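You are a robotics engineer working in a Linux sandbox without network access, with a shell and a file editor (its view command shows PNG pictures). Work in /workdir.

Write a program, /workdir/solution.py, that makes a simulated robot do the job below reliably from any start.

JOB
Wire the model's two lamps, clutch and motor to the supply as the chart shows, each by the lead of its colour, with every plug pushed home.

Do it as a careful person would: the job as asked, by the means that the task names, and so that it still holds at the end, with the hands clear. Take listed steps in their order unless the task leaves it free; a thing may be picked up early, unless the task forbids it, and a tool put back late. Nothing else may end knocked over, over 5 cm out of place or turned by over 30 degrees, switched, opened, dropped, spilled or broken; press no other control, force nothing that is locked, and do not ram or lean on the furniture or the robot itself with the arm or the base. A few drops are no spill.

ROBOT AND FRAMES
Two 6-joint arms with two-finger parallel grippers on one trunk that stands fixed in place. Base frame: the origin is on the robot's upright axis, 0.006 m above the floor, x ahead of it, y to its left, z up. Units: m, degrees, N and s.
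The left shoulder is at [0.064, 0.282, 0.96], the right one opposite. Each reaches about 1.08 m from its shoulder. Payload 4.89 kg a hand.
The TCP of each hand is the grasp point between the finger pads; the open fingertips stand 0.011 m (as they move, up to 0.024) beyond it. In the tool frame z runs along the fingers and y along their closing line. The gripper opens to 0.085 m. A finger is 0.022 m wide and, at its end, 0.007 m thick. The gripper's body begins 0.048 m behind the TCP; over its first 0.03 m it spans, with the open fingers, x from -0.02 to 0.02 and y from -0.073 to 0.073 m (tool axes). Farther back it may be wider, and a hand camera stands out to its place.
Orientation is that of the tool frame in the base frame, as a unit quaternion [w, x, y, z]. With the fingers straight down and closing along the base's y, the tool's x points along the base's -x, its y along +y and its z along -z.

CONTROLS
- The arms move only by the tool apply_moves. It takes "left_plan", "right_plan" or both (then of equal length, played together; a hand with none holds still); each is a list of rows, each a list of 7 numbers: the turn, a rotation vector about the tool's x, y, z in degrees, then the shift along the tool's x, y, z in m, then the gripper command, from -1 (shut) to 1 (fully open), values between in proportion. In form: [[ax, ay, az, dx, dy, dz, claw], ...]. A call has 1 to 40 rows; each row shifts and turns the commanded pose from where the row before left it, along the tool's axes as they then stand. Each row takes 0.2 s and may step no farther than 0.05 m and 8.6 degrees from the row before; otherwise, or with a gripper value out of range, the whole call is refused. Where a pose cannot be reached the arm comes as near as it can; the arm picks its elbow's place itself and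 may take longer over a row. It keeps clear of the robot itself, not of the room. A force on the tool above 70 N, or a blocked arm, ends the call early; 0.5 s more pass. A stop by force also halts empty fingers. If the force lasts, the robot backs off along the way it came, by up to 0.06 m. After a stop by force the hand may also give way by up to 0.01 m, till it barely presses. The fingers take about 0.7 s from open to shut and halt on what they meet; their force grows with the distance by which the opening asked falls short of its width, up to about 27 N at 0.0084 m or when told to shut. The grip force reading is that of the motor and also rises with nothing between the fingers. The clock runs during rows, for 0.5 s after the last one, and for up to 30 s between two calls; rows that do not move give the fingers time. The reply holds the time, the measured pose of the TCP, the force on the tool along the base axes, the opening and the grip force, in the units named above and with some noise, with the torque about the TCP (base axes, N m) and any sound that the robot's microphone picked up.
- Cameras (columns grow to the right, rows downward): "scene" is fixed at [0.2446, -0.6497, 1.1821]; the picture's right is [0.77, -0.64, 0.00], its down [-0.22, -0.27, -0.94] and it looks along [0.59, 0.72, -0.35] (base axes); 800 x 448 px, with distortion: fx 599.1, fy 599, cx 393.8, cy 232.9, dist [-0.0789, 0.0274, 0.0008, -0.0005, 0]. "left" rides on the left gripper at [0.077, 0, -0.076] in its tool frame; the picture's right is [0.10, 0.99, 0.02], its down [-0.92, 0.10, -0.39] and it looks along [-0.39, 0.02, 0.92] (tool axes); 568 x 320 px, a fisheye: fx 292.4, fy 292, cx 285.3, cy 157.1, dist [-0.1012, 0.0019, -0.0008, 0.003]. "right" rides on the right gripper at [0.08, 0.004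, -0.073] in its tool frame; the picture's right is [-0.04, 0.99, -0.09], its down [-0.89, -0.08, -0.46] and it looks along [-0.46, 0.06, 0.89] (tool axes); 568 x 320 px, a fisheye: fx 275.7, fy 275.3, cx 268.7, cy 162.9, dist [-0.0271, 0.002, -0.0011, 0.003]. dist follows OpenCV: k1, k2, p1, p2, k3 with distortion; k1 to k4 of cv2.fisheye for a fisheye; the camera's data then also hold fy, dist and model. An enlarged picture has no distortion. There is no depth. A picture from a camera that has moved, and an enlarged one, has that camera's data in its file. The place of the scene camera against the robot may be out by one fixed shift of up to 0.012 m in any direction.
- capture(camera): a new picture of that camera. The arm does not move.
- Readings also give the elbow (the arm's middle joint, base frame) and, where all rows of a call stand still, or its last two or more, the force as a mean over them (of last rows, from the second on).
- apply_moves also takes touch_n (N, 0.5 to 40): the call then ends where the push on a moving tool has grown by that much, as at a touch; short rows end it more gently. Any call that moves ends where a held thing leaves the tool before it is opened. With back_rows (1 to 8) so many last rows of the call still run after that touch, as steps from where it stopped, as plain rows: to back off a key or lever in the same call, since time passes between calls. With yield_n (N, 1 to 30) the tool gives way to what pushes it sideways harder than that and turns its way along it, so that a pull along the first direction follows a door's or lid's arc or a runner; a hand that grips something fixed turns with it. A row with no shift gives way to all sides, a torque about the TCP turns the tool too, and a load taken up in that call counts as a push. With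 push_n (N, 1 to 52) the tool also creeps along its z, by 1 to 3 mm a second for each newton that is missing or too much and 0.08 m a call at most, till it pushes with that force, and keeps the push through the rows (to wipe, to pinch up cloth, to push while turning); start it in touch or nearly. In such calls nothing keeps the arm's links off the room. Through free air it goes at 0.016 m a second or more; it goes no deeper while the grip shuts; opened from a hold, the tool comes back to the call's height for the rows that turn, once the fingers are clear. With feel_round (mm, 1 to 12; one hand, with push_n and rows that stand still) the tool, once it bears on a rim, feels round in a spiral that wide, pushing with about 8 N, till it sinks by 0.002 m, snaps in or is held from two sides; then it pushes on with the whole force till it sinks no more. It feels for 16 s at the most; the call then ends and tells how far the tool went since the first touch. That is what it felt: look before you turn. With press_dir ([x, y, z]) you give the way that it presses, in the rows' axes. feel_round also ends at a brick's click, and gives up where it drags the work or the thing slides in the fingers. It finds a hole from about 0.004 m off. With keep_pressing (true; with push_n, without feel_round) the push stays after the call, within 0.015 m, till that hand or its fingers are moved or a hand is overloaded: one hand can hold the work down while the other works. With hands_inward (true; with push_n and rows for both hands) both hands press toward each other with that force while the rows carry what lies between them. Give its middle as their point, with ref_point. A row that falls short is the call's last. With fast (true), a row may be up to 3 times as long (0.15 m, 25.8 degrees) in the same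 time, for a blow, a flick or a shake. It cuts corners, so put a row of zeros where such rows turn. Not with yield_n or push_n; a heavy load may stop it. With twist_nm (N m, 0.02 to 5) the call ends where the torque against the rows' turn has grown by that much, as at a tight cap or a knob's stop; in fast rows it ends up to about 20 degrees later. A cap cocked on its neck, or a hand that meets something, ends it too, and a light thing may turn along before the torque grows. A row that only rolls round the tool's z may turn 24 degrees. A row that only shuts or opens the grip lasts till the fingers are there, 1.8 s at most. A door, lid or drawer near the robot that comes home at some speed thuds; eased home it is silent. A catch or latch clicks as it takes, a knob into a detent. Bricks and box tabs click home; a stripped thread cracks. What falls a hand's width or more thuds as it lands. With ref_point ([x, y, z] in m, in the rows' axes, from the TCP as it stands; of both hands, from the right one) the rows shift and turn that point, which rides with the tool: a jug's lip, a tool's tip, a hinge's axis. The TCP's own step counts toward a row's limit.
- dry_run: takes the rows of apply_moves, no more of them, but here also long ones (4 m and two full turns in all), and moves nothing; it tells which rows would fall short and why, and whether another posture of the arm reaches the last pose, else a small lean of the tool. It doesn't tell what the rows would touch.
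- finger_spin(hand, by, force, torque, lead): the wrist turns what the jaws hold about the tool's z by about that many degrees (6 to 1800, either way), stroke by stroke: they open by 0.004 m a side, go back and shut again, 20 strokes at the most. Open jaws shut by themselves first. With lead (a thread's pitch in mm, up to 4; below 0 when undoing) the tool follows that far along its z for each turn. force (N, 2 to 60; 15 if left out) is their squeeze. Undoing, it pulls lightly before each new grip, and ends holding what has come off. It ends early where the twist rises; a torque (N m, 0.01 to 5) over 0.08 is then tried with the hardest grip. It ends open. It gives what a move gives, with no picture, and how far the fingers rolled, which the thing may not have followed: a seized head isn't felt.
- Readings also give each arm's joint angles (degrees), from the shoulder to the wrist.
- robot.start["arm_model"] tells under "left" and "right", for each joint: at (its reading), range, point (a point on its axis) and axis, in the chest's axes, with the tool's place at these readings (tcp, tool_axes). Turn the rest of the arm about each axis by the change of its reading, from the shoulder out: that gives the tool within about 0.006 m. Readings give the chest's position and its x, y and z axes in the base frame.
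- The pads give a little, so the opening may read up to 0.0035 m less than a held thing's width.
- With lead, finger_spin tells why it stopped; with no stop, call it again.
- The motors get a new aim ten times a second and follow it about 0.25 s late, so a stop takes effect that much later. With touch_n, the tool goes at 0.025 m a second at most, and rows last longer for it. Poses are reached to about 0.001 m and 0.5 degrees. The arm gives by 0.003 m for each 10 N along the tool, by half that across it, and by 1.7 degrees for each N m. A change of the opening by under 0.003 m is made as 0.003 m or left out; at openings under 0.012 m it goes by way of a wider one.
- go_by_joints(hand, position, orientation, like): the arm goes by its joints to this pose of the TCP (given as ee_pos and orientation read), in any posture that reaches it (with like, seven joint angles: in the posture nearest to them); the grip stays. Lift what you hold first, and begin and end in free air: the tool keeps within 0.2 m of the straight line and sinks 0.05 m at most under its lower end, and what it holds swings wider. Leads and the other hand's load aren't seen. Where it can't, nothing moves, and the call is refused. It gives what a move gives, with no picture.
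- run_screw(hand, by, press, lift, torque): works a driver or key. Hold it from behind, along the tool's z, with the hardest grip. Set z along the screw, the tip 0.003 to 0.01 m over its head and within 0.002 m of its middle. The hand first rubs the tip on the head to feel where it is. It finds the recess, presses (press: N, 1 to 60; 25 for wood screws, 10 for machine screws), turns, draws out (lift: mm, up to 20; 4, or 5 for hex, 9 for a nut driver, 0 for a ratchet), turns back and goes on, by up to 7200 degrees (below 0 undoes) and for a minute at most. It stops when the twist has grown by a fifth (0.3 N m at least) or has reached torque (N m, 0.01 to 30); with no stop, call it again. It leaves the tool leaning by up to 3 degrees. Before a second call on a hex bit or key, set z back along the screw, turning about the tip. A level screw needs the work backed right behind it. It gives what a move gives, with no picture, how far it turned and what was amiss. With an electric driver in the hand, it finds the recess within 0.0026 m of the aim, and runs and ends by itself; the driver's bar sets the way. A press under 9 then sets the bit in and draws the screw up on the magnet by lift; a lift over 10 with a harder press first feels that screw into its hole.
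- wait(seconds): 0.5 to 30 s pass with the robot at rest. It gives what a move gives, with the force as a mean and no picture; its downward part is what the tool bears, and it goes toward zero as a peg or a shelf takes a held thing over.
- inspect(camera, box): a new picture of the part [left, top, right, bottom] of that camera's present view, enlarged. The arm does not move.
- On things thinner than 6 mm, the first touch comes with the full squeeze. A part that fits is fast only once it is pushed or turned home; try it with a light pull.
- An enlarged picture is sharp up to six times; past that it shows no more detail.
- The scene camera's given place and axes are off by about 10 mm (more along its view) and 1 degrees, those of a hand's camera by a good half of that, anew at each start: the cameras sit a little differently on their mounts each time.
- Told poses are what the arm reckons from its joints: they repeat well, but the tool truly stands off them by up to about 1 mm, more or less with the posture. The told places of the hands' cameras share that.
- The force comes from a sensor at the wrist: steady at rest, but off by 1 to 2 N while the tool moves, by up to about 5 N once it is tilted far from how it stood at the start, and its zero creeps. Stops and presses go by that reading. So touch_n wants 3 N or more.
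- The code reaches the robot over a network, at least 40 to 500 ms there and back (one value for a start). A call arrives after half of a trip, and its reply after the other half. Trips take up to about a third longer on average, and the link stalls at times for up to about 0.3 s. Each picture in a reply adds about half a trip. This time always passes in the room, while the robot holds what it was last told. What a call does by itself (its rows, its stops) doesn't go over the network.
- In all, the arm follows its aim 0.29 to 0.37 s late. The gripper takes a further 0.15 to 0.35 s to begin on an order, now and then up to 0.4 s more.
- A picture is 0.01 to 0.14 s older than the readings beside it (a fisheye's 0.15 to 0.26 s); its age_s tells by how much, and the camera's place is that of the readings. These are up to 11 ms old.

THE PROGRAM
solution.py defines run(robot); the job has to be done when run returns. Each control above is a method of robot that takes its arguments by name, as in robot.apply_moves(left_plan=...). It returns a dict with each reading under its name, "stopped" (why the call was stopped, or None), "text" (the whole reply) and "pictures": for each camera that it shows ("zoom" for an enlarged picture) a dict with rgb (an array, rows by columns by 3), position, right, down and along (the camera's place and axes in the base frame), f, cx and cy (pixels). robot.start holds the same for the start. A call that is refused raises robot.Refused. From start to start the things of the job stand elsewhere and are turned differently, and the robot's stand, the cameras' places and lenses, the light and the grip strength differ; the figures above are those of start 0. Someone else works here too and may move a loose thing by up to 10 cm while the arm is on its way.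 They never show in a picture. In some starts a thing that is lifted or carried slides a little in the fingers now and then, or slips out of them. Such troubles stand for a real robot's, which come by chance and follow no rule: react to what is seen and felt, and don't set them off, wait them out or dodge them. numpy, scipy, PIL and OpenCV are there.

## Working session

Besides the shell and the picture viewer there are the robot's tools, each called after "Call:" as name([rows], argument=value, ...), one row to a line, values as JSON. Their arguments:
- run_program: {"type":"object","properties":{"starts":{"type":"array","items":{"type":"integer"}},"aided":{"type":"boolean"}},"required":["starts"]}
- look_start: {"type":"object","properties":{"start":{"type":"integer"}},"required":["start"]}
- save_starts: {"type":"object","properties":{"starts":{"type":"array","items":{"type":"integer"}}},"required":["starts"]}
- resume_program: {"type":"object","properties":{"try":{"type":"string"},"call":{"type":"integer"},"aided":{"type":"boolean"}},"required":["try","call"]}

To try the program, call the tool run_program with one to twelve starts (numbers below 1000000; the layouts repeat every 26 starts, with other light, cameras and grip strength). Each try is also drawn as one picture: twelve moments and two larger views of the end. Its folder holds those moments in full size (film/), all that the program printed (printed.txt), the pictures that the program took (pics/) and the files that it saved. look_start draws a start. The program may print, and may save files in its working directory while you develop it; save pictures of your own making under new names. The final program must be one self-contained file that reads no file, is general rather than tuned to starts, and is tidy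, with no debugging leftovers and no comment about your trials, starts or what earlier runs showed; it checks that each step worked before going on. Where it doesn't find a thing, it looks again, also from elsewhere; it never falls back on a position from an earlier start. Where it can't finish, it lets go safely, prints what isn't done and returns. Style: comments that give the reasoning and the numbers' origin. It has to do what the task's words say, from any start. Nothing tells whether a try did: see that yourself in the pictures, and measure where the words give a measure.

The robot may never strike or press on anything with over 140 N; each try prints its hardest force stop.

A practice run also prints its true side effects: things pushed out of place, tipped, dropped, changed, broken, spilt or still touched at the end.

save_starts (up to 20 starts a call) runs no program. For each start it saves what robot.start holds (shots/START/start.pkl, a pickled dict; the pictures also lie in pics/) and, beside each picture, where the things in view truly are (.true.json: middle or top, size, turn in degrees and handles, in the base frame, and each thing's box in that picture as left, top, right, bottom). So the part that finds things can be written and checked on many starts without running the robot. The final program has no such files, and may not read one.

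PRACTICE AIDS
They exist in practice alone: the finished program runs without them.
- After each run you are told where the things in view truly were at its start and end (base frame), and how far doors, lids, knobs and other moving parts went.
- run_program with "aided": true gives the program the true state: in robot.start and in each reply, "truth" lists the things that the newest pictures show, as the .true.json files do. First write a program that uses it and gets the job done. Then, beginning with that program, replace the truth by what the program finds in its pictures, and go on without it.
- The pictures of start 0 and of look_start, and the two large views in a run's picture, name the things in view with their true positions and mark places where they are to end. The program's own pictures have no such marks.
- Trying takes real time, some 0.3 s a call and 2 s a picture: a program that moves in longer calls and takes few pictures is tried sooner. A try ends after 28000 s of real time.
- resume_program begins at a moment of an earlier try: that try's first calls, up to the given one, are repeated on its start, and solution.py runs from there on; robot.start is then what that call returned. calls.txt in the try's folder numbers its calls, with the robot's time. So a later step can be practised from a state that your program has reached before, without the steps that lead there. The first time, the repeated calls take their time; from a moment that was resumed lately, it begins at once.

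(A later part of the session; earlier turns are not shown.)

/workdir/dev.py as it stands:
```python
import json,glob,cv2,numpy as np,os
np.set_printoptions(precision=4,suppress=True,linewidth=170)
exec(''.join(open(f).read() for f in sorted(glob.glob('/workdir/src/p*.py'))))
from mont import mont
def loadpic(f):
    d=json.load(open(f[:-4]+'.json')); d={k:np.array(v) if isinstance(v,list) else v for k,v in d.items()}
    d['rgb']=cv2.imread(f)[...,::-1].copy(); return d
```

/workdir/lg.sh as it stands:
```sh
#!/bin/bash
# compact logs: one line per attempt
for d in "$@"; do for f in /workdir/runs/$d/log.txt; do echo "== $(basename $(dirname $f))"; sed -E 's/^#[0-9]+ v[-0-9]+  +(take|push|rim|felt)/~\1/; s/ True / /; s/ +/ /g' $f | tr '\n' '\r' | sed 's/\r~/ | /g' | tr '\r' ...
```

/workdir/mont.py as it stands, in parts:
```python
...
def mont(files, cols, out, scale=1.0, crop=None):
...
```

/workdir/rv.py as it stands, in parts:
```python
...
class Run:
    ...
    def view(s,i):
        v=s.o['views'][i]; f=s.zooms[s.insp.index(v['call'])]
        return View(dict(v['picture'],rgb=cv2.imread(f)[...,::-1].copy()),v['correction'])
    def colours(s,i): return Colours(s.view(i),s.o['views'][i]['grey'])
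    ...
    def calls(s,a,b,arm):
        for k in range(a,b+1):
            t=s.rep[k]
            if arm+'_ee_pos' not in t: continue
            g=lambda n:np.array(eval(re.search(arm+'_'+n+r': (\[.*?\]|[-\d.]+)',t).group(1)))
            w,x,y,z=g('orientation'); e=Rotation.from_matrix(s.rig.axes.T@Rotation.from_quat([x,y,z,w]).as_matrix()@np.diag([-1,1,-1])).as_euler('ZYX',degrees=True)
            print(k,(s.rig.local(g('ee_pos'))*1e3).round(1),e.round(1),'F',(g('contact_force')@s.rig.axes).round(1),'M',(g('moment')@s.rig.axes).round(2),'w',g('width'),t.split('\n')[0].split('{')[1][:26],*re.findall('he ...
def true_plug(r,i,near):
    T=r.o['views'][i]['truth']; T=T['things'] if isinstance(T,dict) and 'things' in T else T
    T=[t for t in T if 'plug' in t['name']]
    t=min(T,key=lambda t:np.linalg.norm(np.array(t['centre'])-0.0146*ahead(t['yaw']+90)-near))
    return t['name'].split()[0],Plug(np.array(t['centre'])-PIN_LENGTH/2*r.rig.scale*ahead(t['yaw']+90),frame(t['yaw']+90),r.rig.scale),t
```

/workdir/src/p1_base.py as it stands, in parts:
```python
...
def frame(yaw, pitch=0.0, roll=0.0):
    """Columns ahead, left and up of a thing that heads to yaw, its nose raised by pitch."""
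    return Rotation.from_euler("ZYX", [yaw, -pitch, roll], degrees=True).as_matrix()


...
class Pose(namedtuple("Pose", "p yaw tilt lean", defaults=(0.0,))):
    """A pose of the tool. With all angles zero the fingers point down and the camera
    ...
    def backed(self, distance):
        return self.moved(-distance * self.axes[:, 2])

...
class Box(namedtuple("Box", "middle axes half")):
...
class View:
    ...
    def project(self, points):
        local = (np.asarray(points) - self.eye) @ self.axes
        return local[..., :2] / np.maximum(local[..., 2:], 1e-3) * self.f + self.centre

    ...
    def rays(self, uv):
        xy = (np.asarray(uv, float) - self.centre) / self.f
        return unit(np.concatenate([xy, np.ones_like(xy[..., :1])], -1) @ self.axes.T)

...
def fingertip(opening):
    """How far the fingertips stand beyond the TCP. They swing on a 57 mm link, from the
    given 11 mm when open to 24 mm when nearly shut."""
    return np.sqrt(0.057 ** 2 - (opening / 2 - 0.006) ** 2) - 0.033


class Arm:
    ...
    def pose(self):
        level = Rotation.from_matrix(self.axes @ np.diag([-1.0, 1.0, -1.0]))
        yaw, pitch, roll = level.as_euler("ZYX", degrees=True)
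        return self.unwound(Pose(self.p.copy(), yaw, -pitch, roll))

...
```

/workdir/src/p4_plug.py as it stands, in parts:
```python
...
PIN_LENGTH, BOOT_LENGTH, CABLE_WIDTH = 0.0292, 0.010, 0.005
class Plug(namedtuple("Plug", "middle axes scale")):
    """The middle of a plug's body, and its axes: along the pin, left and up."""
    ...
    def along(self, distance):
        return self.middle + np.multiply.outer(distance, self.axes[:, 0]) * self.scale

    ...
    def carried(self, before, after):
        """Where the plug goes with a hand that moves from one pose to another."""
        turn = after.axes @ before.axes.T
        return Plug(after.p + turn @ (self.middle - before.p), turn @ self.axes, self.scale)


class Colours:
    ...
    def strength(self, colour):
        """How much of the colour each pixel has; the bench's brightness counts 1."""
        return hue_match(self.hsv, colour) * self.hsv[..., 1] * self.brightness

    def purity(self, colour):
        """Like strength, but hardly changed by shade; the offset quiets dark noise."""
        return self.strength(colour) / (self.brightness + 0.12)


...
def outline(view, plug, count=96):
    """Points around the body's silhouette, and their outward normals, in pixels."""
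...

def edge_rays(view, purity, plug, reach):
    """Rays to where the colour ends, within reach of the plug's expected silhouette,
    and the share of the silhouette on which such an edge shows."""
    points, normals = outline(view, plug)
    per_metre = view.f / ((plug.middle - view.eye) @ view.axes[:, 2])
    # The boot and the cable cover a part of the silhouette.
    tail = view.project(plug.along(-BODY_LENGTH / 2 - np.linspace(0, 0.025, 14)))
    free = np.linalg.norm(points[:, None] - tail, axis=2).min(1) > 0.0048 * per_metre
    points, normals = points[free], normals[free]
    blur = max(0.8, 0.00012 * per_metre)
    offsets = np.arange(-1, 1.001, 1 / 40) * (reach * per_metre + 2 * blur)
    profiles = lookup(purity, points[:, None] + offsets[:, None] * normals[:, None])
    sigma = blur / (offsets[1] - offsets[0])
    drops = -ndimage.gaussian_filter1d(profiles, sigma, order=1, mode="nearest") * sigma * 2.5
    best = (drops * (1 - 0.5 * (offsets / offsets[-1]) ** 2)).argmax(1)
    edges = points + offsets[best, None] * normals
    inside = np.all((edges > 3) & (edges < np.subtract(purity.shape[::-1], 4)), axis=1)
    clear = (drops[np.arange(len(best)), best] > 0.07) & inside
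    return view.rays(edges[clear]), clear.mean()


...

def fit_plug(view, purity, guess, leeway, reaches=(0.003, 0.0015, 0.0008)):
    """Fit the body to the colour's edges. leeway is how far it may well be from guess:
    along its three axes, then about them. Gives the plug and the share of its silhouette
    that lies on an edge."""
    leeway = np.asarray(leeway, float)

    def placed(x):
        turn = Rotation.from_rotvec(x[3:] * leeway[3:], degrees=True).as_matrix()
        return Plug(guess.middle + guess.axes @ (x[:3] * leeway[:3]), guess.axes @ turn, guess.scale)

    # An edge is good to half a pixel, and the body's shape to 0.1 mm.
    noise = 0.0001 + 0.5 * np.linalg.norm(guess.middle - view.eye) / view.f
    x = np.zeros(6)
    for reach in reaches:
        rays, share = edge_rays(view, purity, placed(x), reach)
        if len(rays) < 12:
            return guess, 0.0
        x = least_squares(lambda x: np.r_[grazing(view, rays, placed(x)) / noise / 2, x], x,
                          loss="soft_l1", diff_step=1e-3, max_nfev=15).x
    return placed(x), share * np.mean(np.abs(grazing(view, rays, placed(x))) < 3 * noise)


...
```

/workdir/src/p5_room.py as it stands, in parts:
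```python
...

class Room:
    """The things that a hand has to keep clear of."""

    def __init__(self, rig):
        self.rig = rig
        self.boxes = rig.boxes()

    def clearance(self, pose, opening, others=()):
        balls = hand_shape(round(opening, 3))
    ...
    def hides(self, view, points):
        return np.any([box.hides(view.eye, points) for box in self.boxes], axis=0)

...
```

Call:
run_program(starts=[1,3,8,22], aided=true)

```text
start 1: the program ran to its end; ended at 422 s after 177 calls; force stops 0; side effects: none; picture: runs/011_start1/film.png
truly, at the start (base frame, m): red lead middle [0.916, 0.448, 0.737]; red plug middle [1.029, 0.43, 0.742], turned -125.0 degrees; red plug middle [1.024, 0.369, 0.742], turned -114.0 degrees; yellow lead middle [0.918, 0.249, 0.783]; yellow plug middle [1.026, 0.241, 0.744], turned -101.0 degrees; blue lead middle [0.747, -0.364, 0.737]; blue plug middle [0.869, -0.346, 0.742], turned -86.0 degrees; blue plug middle [0.863, -0.423, 0.742], turned -114.0 degrees; green lead middle [0.63, -0.515, 0.737]; green plug middle [0.675, -0.398, 0.742], turned -43.0 degrees; green plug middle [0.766, -0.475, 0.742], turned -65.0 degrees
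truly, at the end (base frame, m): red lead middle [0.724, 0.109, 0.748]; red plug middle [0.844, 0.194, 0.763], turned -97.0 degrees; red plug middle [0.821, -0.004, 0.763], turned -97.0 degrees; yellow lead middle [0.899, 0.242, 0.791]; yellow plug middle [0.986, 0.249, 0.742], turned -97.0 degrees; blue lead middle [0.724, -0.05, 0.752]; blue plug middle [0.802, -0.163, 0.763], turned 27.0 degrees; blue plug middle [0.826, 0.041, 0.763], turned -97.0 degrees; green lead middle [0.686, -0.153, 0.748]; green plug middle [0.81, -0.093, 0.763], turned -97.0 degrees; green plug middle [0.791, -0.246, 0.763], turned -97.0 degrees
home 6 t 421.9

start 3: the program ran to its end; ended at 447 s after 221 calls; force stops 0; side effects: none; picture: runs/011_start3/film.png
truly, at the start (base frame, m): red lead middle [0.623, 0.511, 0.741]; red plug middle [0.754, 0.53, 0.746], turned -87.0 degrees; red plug middle [0.734, 0.476, 0.746], turned -91.0 degrees; yellow lead middle [0.61, 0.385, 0.741]; yellow plug middle [0.743, 0.391, 0.746], turned -92.0 degrees; yellow plug middle [0.716, 0.365, 0.746], turned -86.0 degrees; blue lead middle [0.941, -0.258, 0.741]; blue plug middle [1.024, -0.145, 0.746], turned -44.0 degrees; blue plug middle [1.056, -0.234, 0.746], turned -59.0 degrees; green lead middle [0.72, -0.257, 0.741]; green plug middle [0.846, -0.269, 0.746], turned -95.0 degrees; green plug middle [0.821, -0.325, 0.746], turned -119.0 degrees
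truly, at the end (base frame, m): red lead middle [0.686, 0.186, 0.753]; red plug middle [0.784, 0.3, 0.767], turned -83.0 degrees; red plug middle [0.807, 0.101, 0.767], turned -83.0 degrees; yellow lead middle [0.688, 0.121, 0.751]; yellow plug middle [0.792, 0.216, 0.767], turned -83.0 degrees; yellow plug middle [0.811, 0.057, 0.767], turned -83.0 degrees; blue lead middle [0.781, 0.013, 0.757]; blue plug middle [0.744, -0.17, 0.746], turned 158.0 degrees; blue plug middle [0.801, 0.145, 0.767], turned -83.0 degrees; green lead middle [0.706, -0.043, 0.747]; green plug middle [0.791, -0.141, 0.746], turned -121.0 degrees; green plug middle [0.815, 0.013, 0.767], turned -83.0 degrees
home 6 t 446.8

start 8: the program ran to its end; ended at 601 s after 222 calls; force stops 0; side effects: none; picture: runs/011_start8/film.png
truly, at the start (base frame, m): red lead middle [0.836, 0.176, 0.735]; red plug middle [0.951, 0.158, 0.74], turned -117.0 degrees; red plug middle [0.95, 0.12, 0.74], turned -108.0 degrees; yellow lead middle [0.694, 0.015, 0.734]; yellow plug middle [0.822, 0.033, 0.74], turned -86.0 degrees; yellow plug middle [0.79, -0.068, 0.74], turned -123.0 degrees; blue lead middle [0.711, -0.572, 0.735]; blue plug middle [0.828, -0.647, 0.74], turned -134.0 degrees; blue plug middle [0.732, -0.689, 0.74], turned -139.0 degrees; green lead middle [0.693, -0.72, 0.735]; green plug middle [0.83, -0.701, 0.74], turned -92.0 degrees; green plug middle [0.782, -0.808, 0.74], turned -111.0 degrees
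truly, at the end (base frame, m): red lead middle [0.776, -0.171, 0.755]; red plug middle [0.876, -0.084, 0.761], turned -103.0 degrees; red plug middle [0.829, -0.278, 0.761], turned -103.0 degrees; yellow lead middle [0.727, -0.229, 0.747]; yellow plug middle [0.855, -0.165, 0.761], turned -103.0 degrees; yellow plug middle [0.818, -0.321, 0.761], turned -104.0 degrees; blue lead middle [0.718, -0.316, 0.753]; blue plug middle [0.79, -0.433, 0.761], turned 55.0 degrees; blue plug middle [0.839, -0.236, 0.761], turned -103.0 degrees; green lead middle [0.678, -0.41, 0.746]; green plug middle [0.807, -0.363, 0.761], turned -103.0 degrees; green plug middle [0.771, -0.515, 0.761], turned -104.0 degrees
home 8 t 601.2

start 22: the program ran to its end; ended at 274 s after 111 calls; force stops 0; side effects: none; picture: runs/011_start22/film.png
truly, at the start (base frame, m): red lead middle [0.884, 0.285, 0.738]; red plug middle [0.998, 0.366, 0.743], turned -64.0 degrees; red plug middle [1.003, 0.255, 0.743], turned -79.0 degrees; yellow lead middle [0.664, 0.219, 0.74]; yellow plug middle [0.788, 0.234, 0.743], turned -74.0 degrees; yellow plug middle [0.771, 0.246, 0.743], turned -75.0 degrees; blue lead middle [0.798, -0.396, 0.738]; blue plug middle [0.904, -0.333, 0.743], turned -71.0 degrees; blue plug middle [0.92, -0.378, 0.743], turned -71.0 degrees; green lead middle [0.738, -0.41, 0.74]; green plug middle [0.87, -0.432, 0.743], turned -108.0 degrees; green plug middle [0.834, -0.464, 0.743], turned -99.0 degrees
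truly, at the end (base frame, m): red lead middle [0.722, 0.11, 0.747]; red plug middle [0.794, -0.01, 0.764], turned -95.0 degrees; red plug middle [0.842, 0.248, 0.743], turned 122.0 degrees; yellow lead middle [0.65, 0.186, 0.74]; yellow plug middle [0.766, 0.142, 0.743], turned -102.0 degrees; yellow plug middle [0.758, 0.16, 0.743], turned -99.0 degrees; blue lead middle [0.798, -0.394, 0.738]; blue plug middle [0.904, -0.333, 0.743], turned -71.0 degrees; blue plug middle [0.92, -0.378, 0.743], turned -71.0 degrees; green lead middle [0.667, -0.165, 0.749]; green plug middle [0.787, -0.097, 0.764], turned -95.0 degrees; green plug middle [0.774, -0.253, 0.764], turned -95.0 degrees
home 3 t 274.1
```

```bash
cd /workdir && ./lg.sh '011_*'
```

```text
== 011_start1
#28 v-1 cal 12 0.14 s 0.999
#41 v2 yellow (161,291,8,-5d) (127,236,8,5d) | take l 0 c0.1 t21 -> 4
#43 v3 near 1.00 [-0.6 0.5 0.2] p5
#47 v4 held 0.73 [-1.3 -0.2 1.7] dp4.0
#47 v4 ! there is no free way to the panel
#53 v5 yellow (119,293,8,0d) (127,236,8,5d)
#53 v5 ! no yellow plug can be taken
#56 v6 blue (78,-385,8,-18d) (74,-315,8,11d) | take r 0 c0.1 t20 -> 2 | push 16/1 3/14 0/15 -2/17 [-2.7 0.8]
#77 v11 blue (-98,-67,8,-81d) | take r 0 c0.1 t20 -> 6 | push 16/3 0/13 -2/14 [-0.1 1.1]
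#97 v16 red (142,485,8,-29d) (143,421,8,-18d) | take l 1 c0.1 t20 -> 3 | rim [ 2.9 -0.4 -0.6] [-0.2 0.3 0.1] | felt [19.6 0.3 -0.4] | push 10/0 1/13 -2/14 [2.2 0.8]
#117 v21 red (-88,272,8,53d) | take l 0 c0.1 t20 -> 0 | push 15/-3 3/14 -1/14 [0.8 2.4]
#137 v26 green (-136,-382,8,80d) (-12,-460,8,32d) | take r 0 c0.1 t20 -> 5 | push 16/1 1/13 -1/13 [-2. -0.6]
#157 v31 green (-117,-302,8,-68d) | take r 0 c0.1 t20 -> 7 | rim [ 3.4 -0.1 -0.1] [ 0.2 -0.5 0.3] | felt [18.8 0.4 -0.3] | push 10/1 2/17 -1/17 [-0.5 1.3]
#177 v35 HOME 6
== 011_start22
#28 v-1 cal 12 0.12 s 0.968
#41 v2 yellow (-59,271,8,23d) (-41,259,8,24d)
#41 v2 ! no yellow plug can be taken
#47 v5 blue (441,803,8,77d) | T (123,-296,7,24d) (143,-340,7,24d)
#47 v5 ! no blue plug can be taken
#49 v6 red (170,300,8,16d) (157,407,8,32d) | take l 1 c0.1 t20 -> 3 | rim [ 2.2 0.7 -1.1] [ 1. 0.2 -0.3] | felt [18.5 -0.3 -0.2] | push 10/1 2/16 -0/17 [2.7 0.6]
#70 v11 red (13,275,8,37d)
#70 v11 ! no red plug can be taken
#73 v12 green (63,-425,8,-4d) (97,-388,8,-13d) | take r 1 c0.3 t20 -> 5
#79 v14 held 0.46 [ 2.7 0.2 -1.9] dp2.7 | push 23/-1 7/29 -0/16 -4/16 [-2.5 -0.8]
#93 v17 green (-91,-296,8,-59d) | take r 0 c0.1 t20 -> 7
#99 v19 held 0.79 [ 2.5 -0.4 -1.9] dp2.1 | push 15/4 -0/10 -3/13 [-2.2 0.9]
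#111 v21 HOME 3
== 011_start3
#28 v-1 cal 12 0.14 s 0.985
#41 v2 yellow (-45,319,8,-8d) (-74,295,8,-2d) | take l 1 c1.0 t20 -> 4
#47 v4 held 0.69 [ 7.6 -1. -4.5] dp7.0 | push 19/-0 14/3 13/3 12/3 1/11 -0/18 -1/23 -1/31 -9/17 [ 0.8 -1.7]
#67 v7 yellow (-103,199,8,63d) | take l 0 c0.1 t20 -> 1
#73 v9 held 0.94 [ 4.4 -1.1 -2.4] dp4.1 | push 22/-0 9/-15 11/24 11/31 11/39 0/15 0/25 -5/19 -8/21 [ 1. -1.8]
#94 v12 blue (193,-346,8,24d) (174,-258,8,40d) | take r 1 c0.1 t20 -> 2
#100 v14 held 0.73 [ 3.4 -0.6 -2.1] dp3.5
#100 v14 ! there is no free way to the panel
#106 v15 blue (193,-346,8,24d) (135,-258,8,43d) | take r 0 c0.3 t27 -> 2 | push 16/-1 5/22 1/21 -2/21 [-1.7 -0.8]
#126 v20 blue (-57,-254,8,-68d) | take r 0 c1.0 t14 -> 6
#128 v21 ! there is no room for the fingers
#132 v22 blue (-57,-254,8,-68d) | take r 0 c1.0 t14 -> 6
#134 v23 ! there is no room for the fingers
#138 v24 blue (-57,-254,8,-68d) | take r 0 c1.0 t14 -> 6
#140 v25 ! there is no room for the fingers
#145 v26 red (-43,405,8,-9d) (-17,456,8,-4d) | take l 0 c0.1 t20 -> 3
#151 v28 held 0.86 [ 3. -0.7 -2. ] dp2.8 | push 23/-1 10/-8 10/28 3/14 0/17 -3/17 -4/21 [ 1.5 -0.3]
#169 v31 red (-120,240,8,74d) | take l 0 c0.1 t20 -> 0
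#175 v33 held 0.81 [ 3.6 -0.9 -2.2] dp2.6 | push 22/1 14/-0 13/2 1/13 0/19 -4/17 -7/16 -9/18 [0.9 0. ]
#195 v36 green (-113,-423,8,-76d) (-49,-226,8,26d) | take r 0 c0.1 t20 -> 5 | push 18/-2 3/16 1/19 1/28 -0/31 -1/39 -1/45 [-3.3 3.4]
#220 v41 green (-58,-208,8,-38d)
#220 v41 ! no green plug can be taken
#221 v41 HOME 6
== 011_start8
#32 v-1 cal 12 0.22 s 0.976
#45 v2 yellow (-94,319,8,18d) (-101,221,8,-19d) | take r 1 c0.1 t20 -> 4 | push 16/-0 4/20 1/19 -0/26 [-2.1 2.4]
#67 v7 yellow (-121,208,8,77d) | take r 0 c0.1 t20 -> 1 | rim [5. 0.1 0.3] [-0.1 0.9 0.2] | felt [15.2 -1.1 -0.4] | push 13/1 1/13 -1/13 -3/16 [-1. -1.1]
#89 v12 blue (-10,-392,8,-37d) (73,-329,8,-30d) | take r 1 c0.9 t14 -> 2
#95 v14 ! there is no free way to the panel
#101 v15 blue (-10,-392,8,-37d) (34,-329,8,-31d) | take r 0 c1.2 t20 -> 2 | rim [ 4.5 -0.5 -0.5] [ 1. 0.4 -0.1] | felt [14.1 -1.1 -0.9] | push 14/5 1/17 -2/17 [0.2 1.2]
#121 v20 blue (-135,-55,8,-74d) | take r 0 c0.1 t20 -> 6 | rim [ 3.9 -0.2 -0.5] [-0.1 -0.3 0.2] | felt [19.8 -1. -0.4] | push 9/-0 2/12 -1/13 [-2.1 -0.3]
#142 v25 red (3,478,8,-13d) (10,439,8,-5d) | take l 0 c0.1 t20 -> 0 | rim [ 3.1 0.3 -0.2] [ 0.5 0. -0.8] | felt [18.3 -0.9 0.6] | push 10/1 1/10 -2/14 [2.1 1. ]
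#162 v30 red (-121,333,8,85d) | take r 0 c0.1 t20 -> 3 | rim [ 3. -0.4 -0.4] [1.3 0.7 0.6] | felt [13.9 -0.9 0.3] | push 15/0 1/11 -2/11 [-0.8 -0.3]
#183 v35 green (64,-503,8,-7d) (86,-392,8,12d) | take r 1 c0.1 t20 -> 5 | rim [ 2.8 0.1 -0.8] [ 0.3 0.3 -0.1] | felt [19.3 -0.8 -0.6] | push 9/-0 1/11 -0/15 [-2.2 0.8]
#204 v40 green (-104,-291,8,-59d) | take r 0 c0.1 t20 -> 7 | push 17/-1 2/15 -0/17 [-2.2 1. ]
#222 v44 HOME 8
```

```bash
cd /workdir && cat >> rv.py <<'EOF'
def heldimg(r,i,size=(190,130)):
    v=r.o['views'][i]; P=Pose(*v['pose']); C=r.colours(i); col,p,t=true_plug(r,i,P.backed(-0.02).p); V=C.view
    q,sh=fit_plug(V,C.strength(col),Plug(*v['held']),(0.003,0.0005,0.003,0.3,8,0.3)); im=V.rgb[...,::-1].copy()
    for u in outline(V,p)[0]: cv2.circle(im,tuple(u.round().astype(int)),1,(255,255,255),-1)
    for u in V.project(V.eye+edge_rays(V,C.strength(col),q,0.0008)[0]): cv2.circle(im,tuple(u.round().astype(int)),1,(255,0,255),-1)
    u=V.project(p.middle).astype(int); return im[max(0,u[1]-size[0]):u[1]+size[0],max(0,u[0]-size[1]):u[0]+size[1]][::-1,::-1]
EOF
python3 - <<'EOF'
from rv import *
r=Run('011_start3'); r.calls(205,213,'right'); r.calls(86,89,'left'); r2=Run('011_start22')
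mont([heldimg(r,i) for i in (4,6,11,35)]+[heldimg(r2,14)],5,'tmp/m1.png',1)
EOF
```

```text
206 [-58.2 -66.2  50. ] [  0.1 -16.2  -0.2] F [0.5 1.  0.8] M [-0.21  0.11 -0.01] w 0.0153 'touch_n': 7} None 
207 [-42.9 -66.2  51.2] [  0.3 -15.6  -0.2] F [2.  3.6 0.8] M [-0.18  0.07  0.07] w 0.0153 'touch_n': 6} stopped in r
208 [-27.7 -65.2  49.7] [  0.2 -14.9  -0.5] F [-15.5  -0.3   1.3] M [-0.19  0.22 -0.08] w 0.0153 'touch_n': 40} None 
209 [-25.6 -65.6  49.7] [  0.2 -14.8  -0.4] F [-18.1  -0.2   0.2] M [-0.23  0.14 -0.06] w 0.0153 'touch_n': 40} None 
210 [-25.3 -65.6  49.7] [  0.2 -14.7  -0.6] F [-27.8  -0.7   2.2] M [-0.22  0.16 -0.09] w 0.0153 'touch_n': 40} None 
211 [-23.8 -65.3  49.5] [  0.2 -14.2  -0.6] F [-30.4  -0.6   1.1] M [-0.27  0.33 -0.12] w 0.0153 'touch_n': 40} None 
212 [-23.  -65.4  49.7] [  0.2 -13.7  -0.6] F [-38.4  -1.9   2.3] M [-0.21  0.53 -0.09] w 0.0153 'touch_n': 40} None 
213 [-22.2 -65.2  49.6] [  0.2 -13.3  -0.7] F [-44.8  -2.2   4.2] M [-0.3   0.81 -0.16] w 0.0153 'touch_n': 40} None  heard: snap
86 [-21.4 137.9  50.4] [ -0.  -12.2   0.4] F [-19.9   0.5  -1.3] M [-0.08  0.22 -0.01] w 0.0153 'touch_n': 40} None 
87 [-18.4 138.1  50.2] [ -0.  -12.1   0.4] F [-21.5   1.4  -1.7] M [-0.11  0.13  0.  ] w 0.0153 'touch_n': 40} None  heard: snap
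88 [-18.5 138.2  50.1] [ -0.1 -12.4   0.2] F [-6.4 -2.1 -4.1] M [-0.11  0.15 -0.09] w 0.0153 } None 
89 [-18.6 138.2  50. ] [ -0.1 -12.6   0.2] F [-2.4 -1.9 -4.9] M [-0.12  0.08 -0.09] w 0.0153 } None 
```

View /workdir/tmp/m1.png

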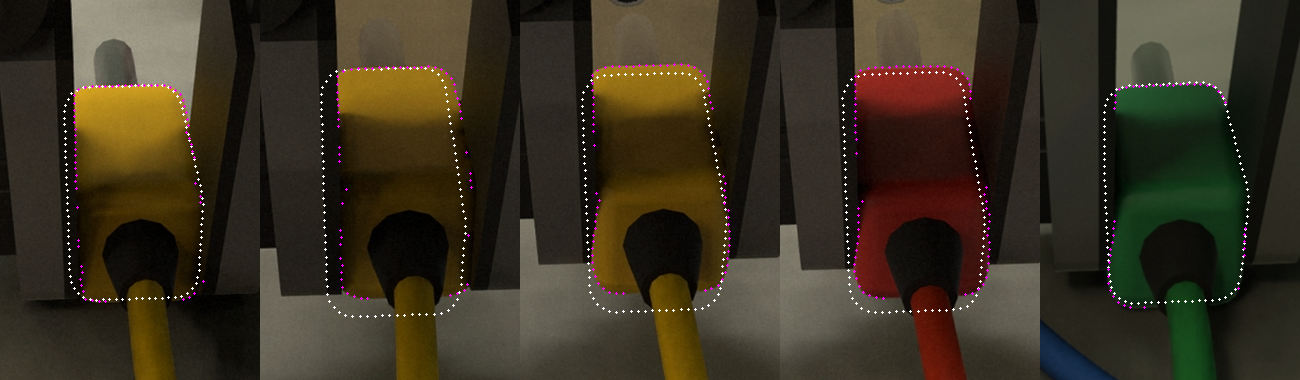

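```bash
cd /workdir && python3 - <<'EOF'
p='/workdir/src/p4_plug.py'; s=open(p).read()
s=s.replace("def edge_rays(view, purity, plug, reach):","def edge_rays(view, purity, plug, reach, screens=()):")
s=s.replace('''    points, normals = points[free], normals[free]
''','''    behind = view.eye + view.rays(points) * (np.linalg.norm(plug.middle - view.eye) + 0.02)
    for box in screens:
        free &= ~box.hides(view.eye, behind)
    if not free.any():
        return [], 0.0
    points, normals = points[free], normals[free]
''')
s=s.replace("reaches=(0.003, 0.0015, 0.0008)):","reaches=(0.003, 0.0015, 0.0008), screens=()):").replace("edge_rays(view, purity, placed(x), reach)","edge_rays(view, purity, placed(x), reach, screens)")
open(p,'w').write(s)
p='/workdir/src/p5_room.py'; s=open(p).read()
s=s.replace('''class Room:''','''def pads(pose, opening):
    """The two finger pads, each half a millimetre larger all round."""
    half = np.array([0.0115, 0.004, 0.02])
    return [Box(pose.p + pose.axes @ [0, side * (opening / 2 + 0.0035), fingertip(opening) - 0.0195],
                pose.axes, half) for side in (-1, 1)]


class Room:''')
open(p,'w').write(s)
EOF
cat > t9.py <<'EOF'
from rv import *
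for name in ('010_start0','011_start1','011_start3','011_start8','011_start22'):
  r=Run(name); res={}; last=None
  for i,v in enumerate(r.o['views']):
    if not v['held']: last=None; continue
    P=Pose(*v['pose']); C=r.colours(i)
    col,p,t=true_plug(r,i,P.backed(-0.02).p); inh=(np.array(t['centre'])-P.p)@P.axes
    if last is None: first=(Plug(*v['held']),P)
    elif np.linalg.norm(inh-last)>0.0018: print('slide',name,i,(inh-last)*1e3)
    last=inh; g=first[0].carried(first[1],P)
    f=lambda q,sh:[*((q.along(PIN_LENGTH/2)-t['centre'])@frame(P.yaw)*1e3)[::2],abs(q.pitch)-abs(t['tilt']-90),sh]
    res.setdefault((v['arm'][0],0),[]).append(f(g,1))
    for k,im in ((1,C.strength(col)),(2,C.purity(col))):
        res.setdefault((v['arm'][0],k),[]).append(f(*fit_plug(C.view,im,g,(0.0015,0.0005,0.0015,0.3,4,0.3),screens=pads(P,0.0155*r.rig.scale))))
  for a in 'lr': print(name[-7:],a,*['%s±%s'%(np.mean(res[a,k],0).round(1),np.std(res[a,k],0).round(1)[:3]) for k in range(3)])
EOF
python3 t9.py | sed 's/  */ /g'
```

```text
_start0 l [-0.7 0.4 1.9 1. ]±[0.4 0.5 0.4] [-0.5 -0. 0.8 1. ]±[0.4 0.3 0.5] [-0.6 0.1 1. 1. ]±[0.5 0.3 0.5]
_start0 r [-0. -0.7 0.7 1. ]±[1.3 1.4 1.2] [ 0.2 -0.6 0.8 1. ]±[1.3 0.6 1.2] [ 0.2 -0.6 0.8 1. ]±[1.4 0.6 1.2]
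_start1 l [-0.1 -0.4 -0.6 1. ]±[0.8 1. 1.5] [-0.1 -0.1 0.2 1. ]±[0.6 0.4 0.7] [-0.3 -0. 0.3 1. ]±[0.3 0.4 0.7]
_start1 r [-0.2 0. -0. 1. ]±[0.7 0.3 0.7] [ 0. -0.3 0.1 0.9]±[0.6 0.3 0.7] [-0. -0.2 0.1 0.9]±[0.7 0.3 0.7]
_start3 l [-0.6 -0. 0.1 1. ]±[0.4 0.3 1. ] [-0.2 0. -0.6 0.9]±[0.6 0.4 1.2] [-0.5 0.2 -0.4 1. ]±[0.6 0.4 1.1]
_start3 r [-1.2 0. 0.4 1. ]±[0.3 0.2 0.8] [-1. -0.1 0.1 0.9]±[0.4 0.3 0.4] [-1.2 -0. 0.2 1. ]±[0.3 0.4 0.4]
_start8 l [-1.5 -0.2 -0.4 1. ]±[0.3 0.4 1.1] [-1.3 -0.2 -0.1 1. ]±[0.5 0.3 0.8] [-1.4 -0.1 -0.3 1. ]±[0.7 0.2 0.7]
_start8 r [-0.7 -1. -0.1 1. ]±[0.5 0.4 0.8] [-0.5 -1.3 -0.1 1. ]±[0.4 0.3 1. ] [-0.6 -1.2 -0. 1. ]±[0.5 0.3 1. ]
start22 l [-0.6 0.5 -0.1 1. ]±[0.4 0.2 0.9] [-0.7 0.3 -0.1 1. ]±[0.3 0.4 0.8] [-0.8 0.4 0.1 1. ]±[0.4 0.3 0.8]
start22 r [-0.6 0.5 -0.1 1. ]±[0.4 0.2 0.5] [-0.5 0.1 -0.1 1. ]±[0.3 0.2 0.5] [-0.5 0. 0.1 1. ]±[0.3 0.2 0.4]
```

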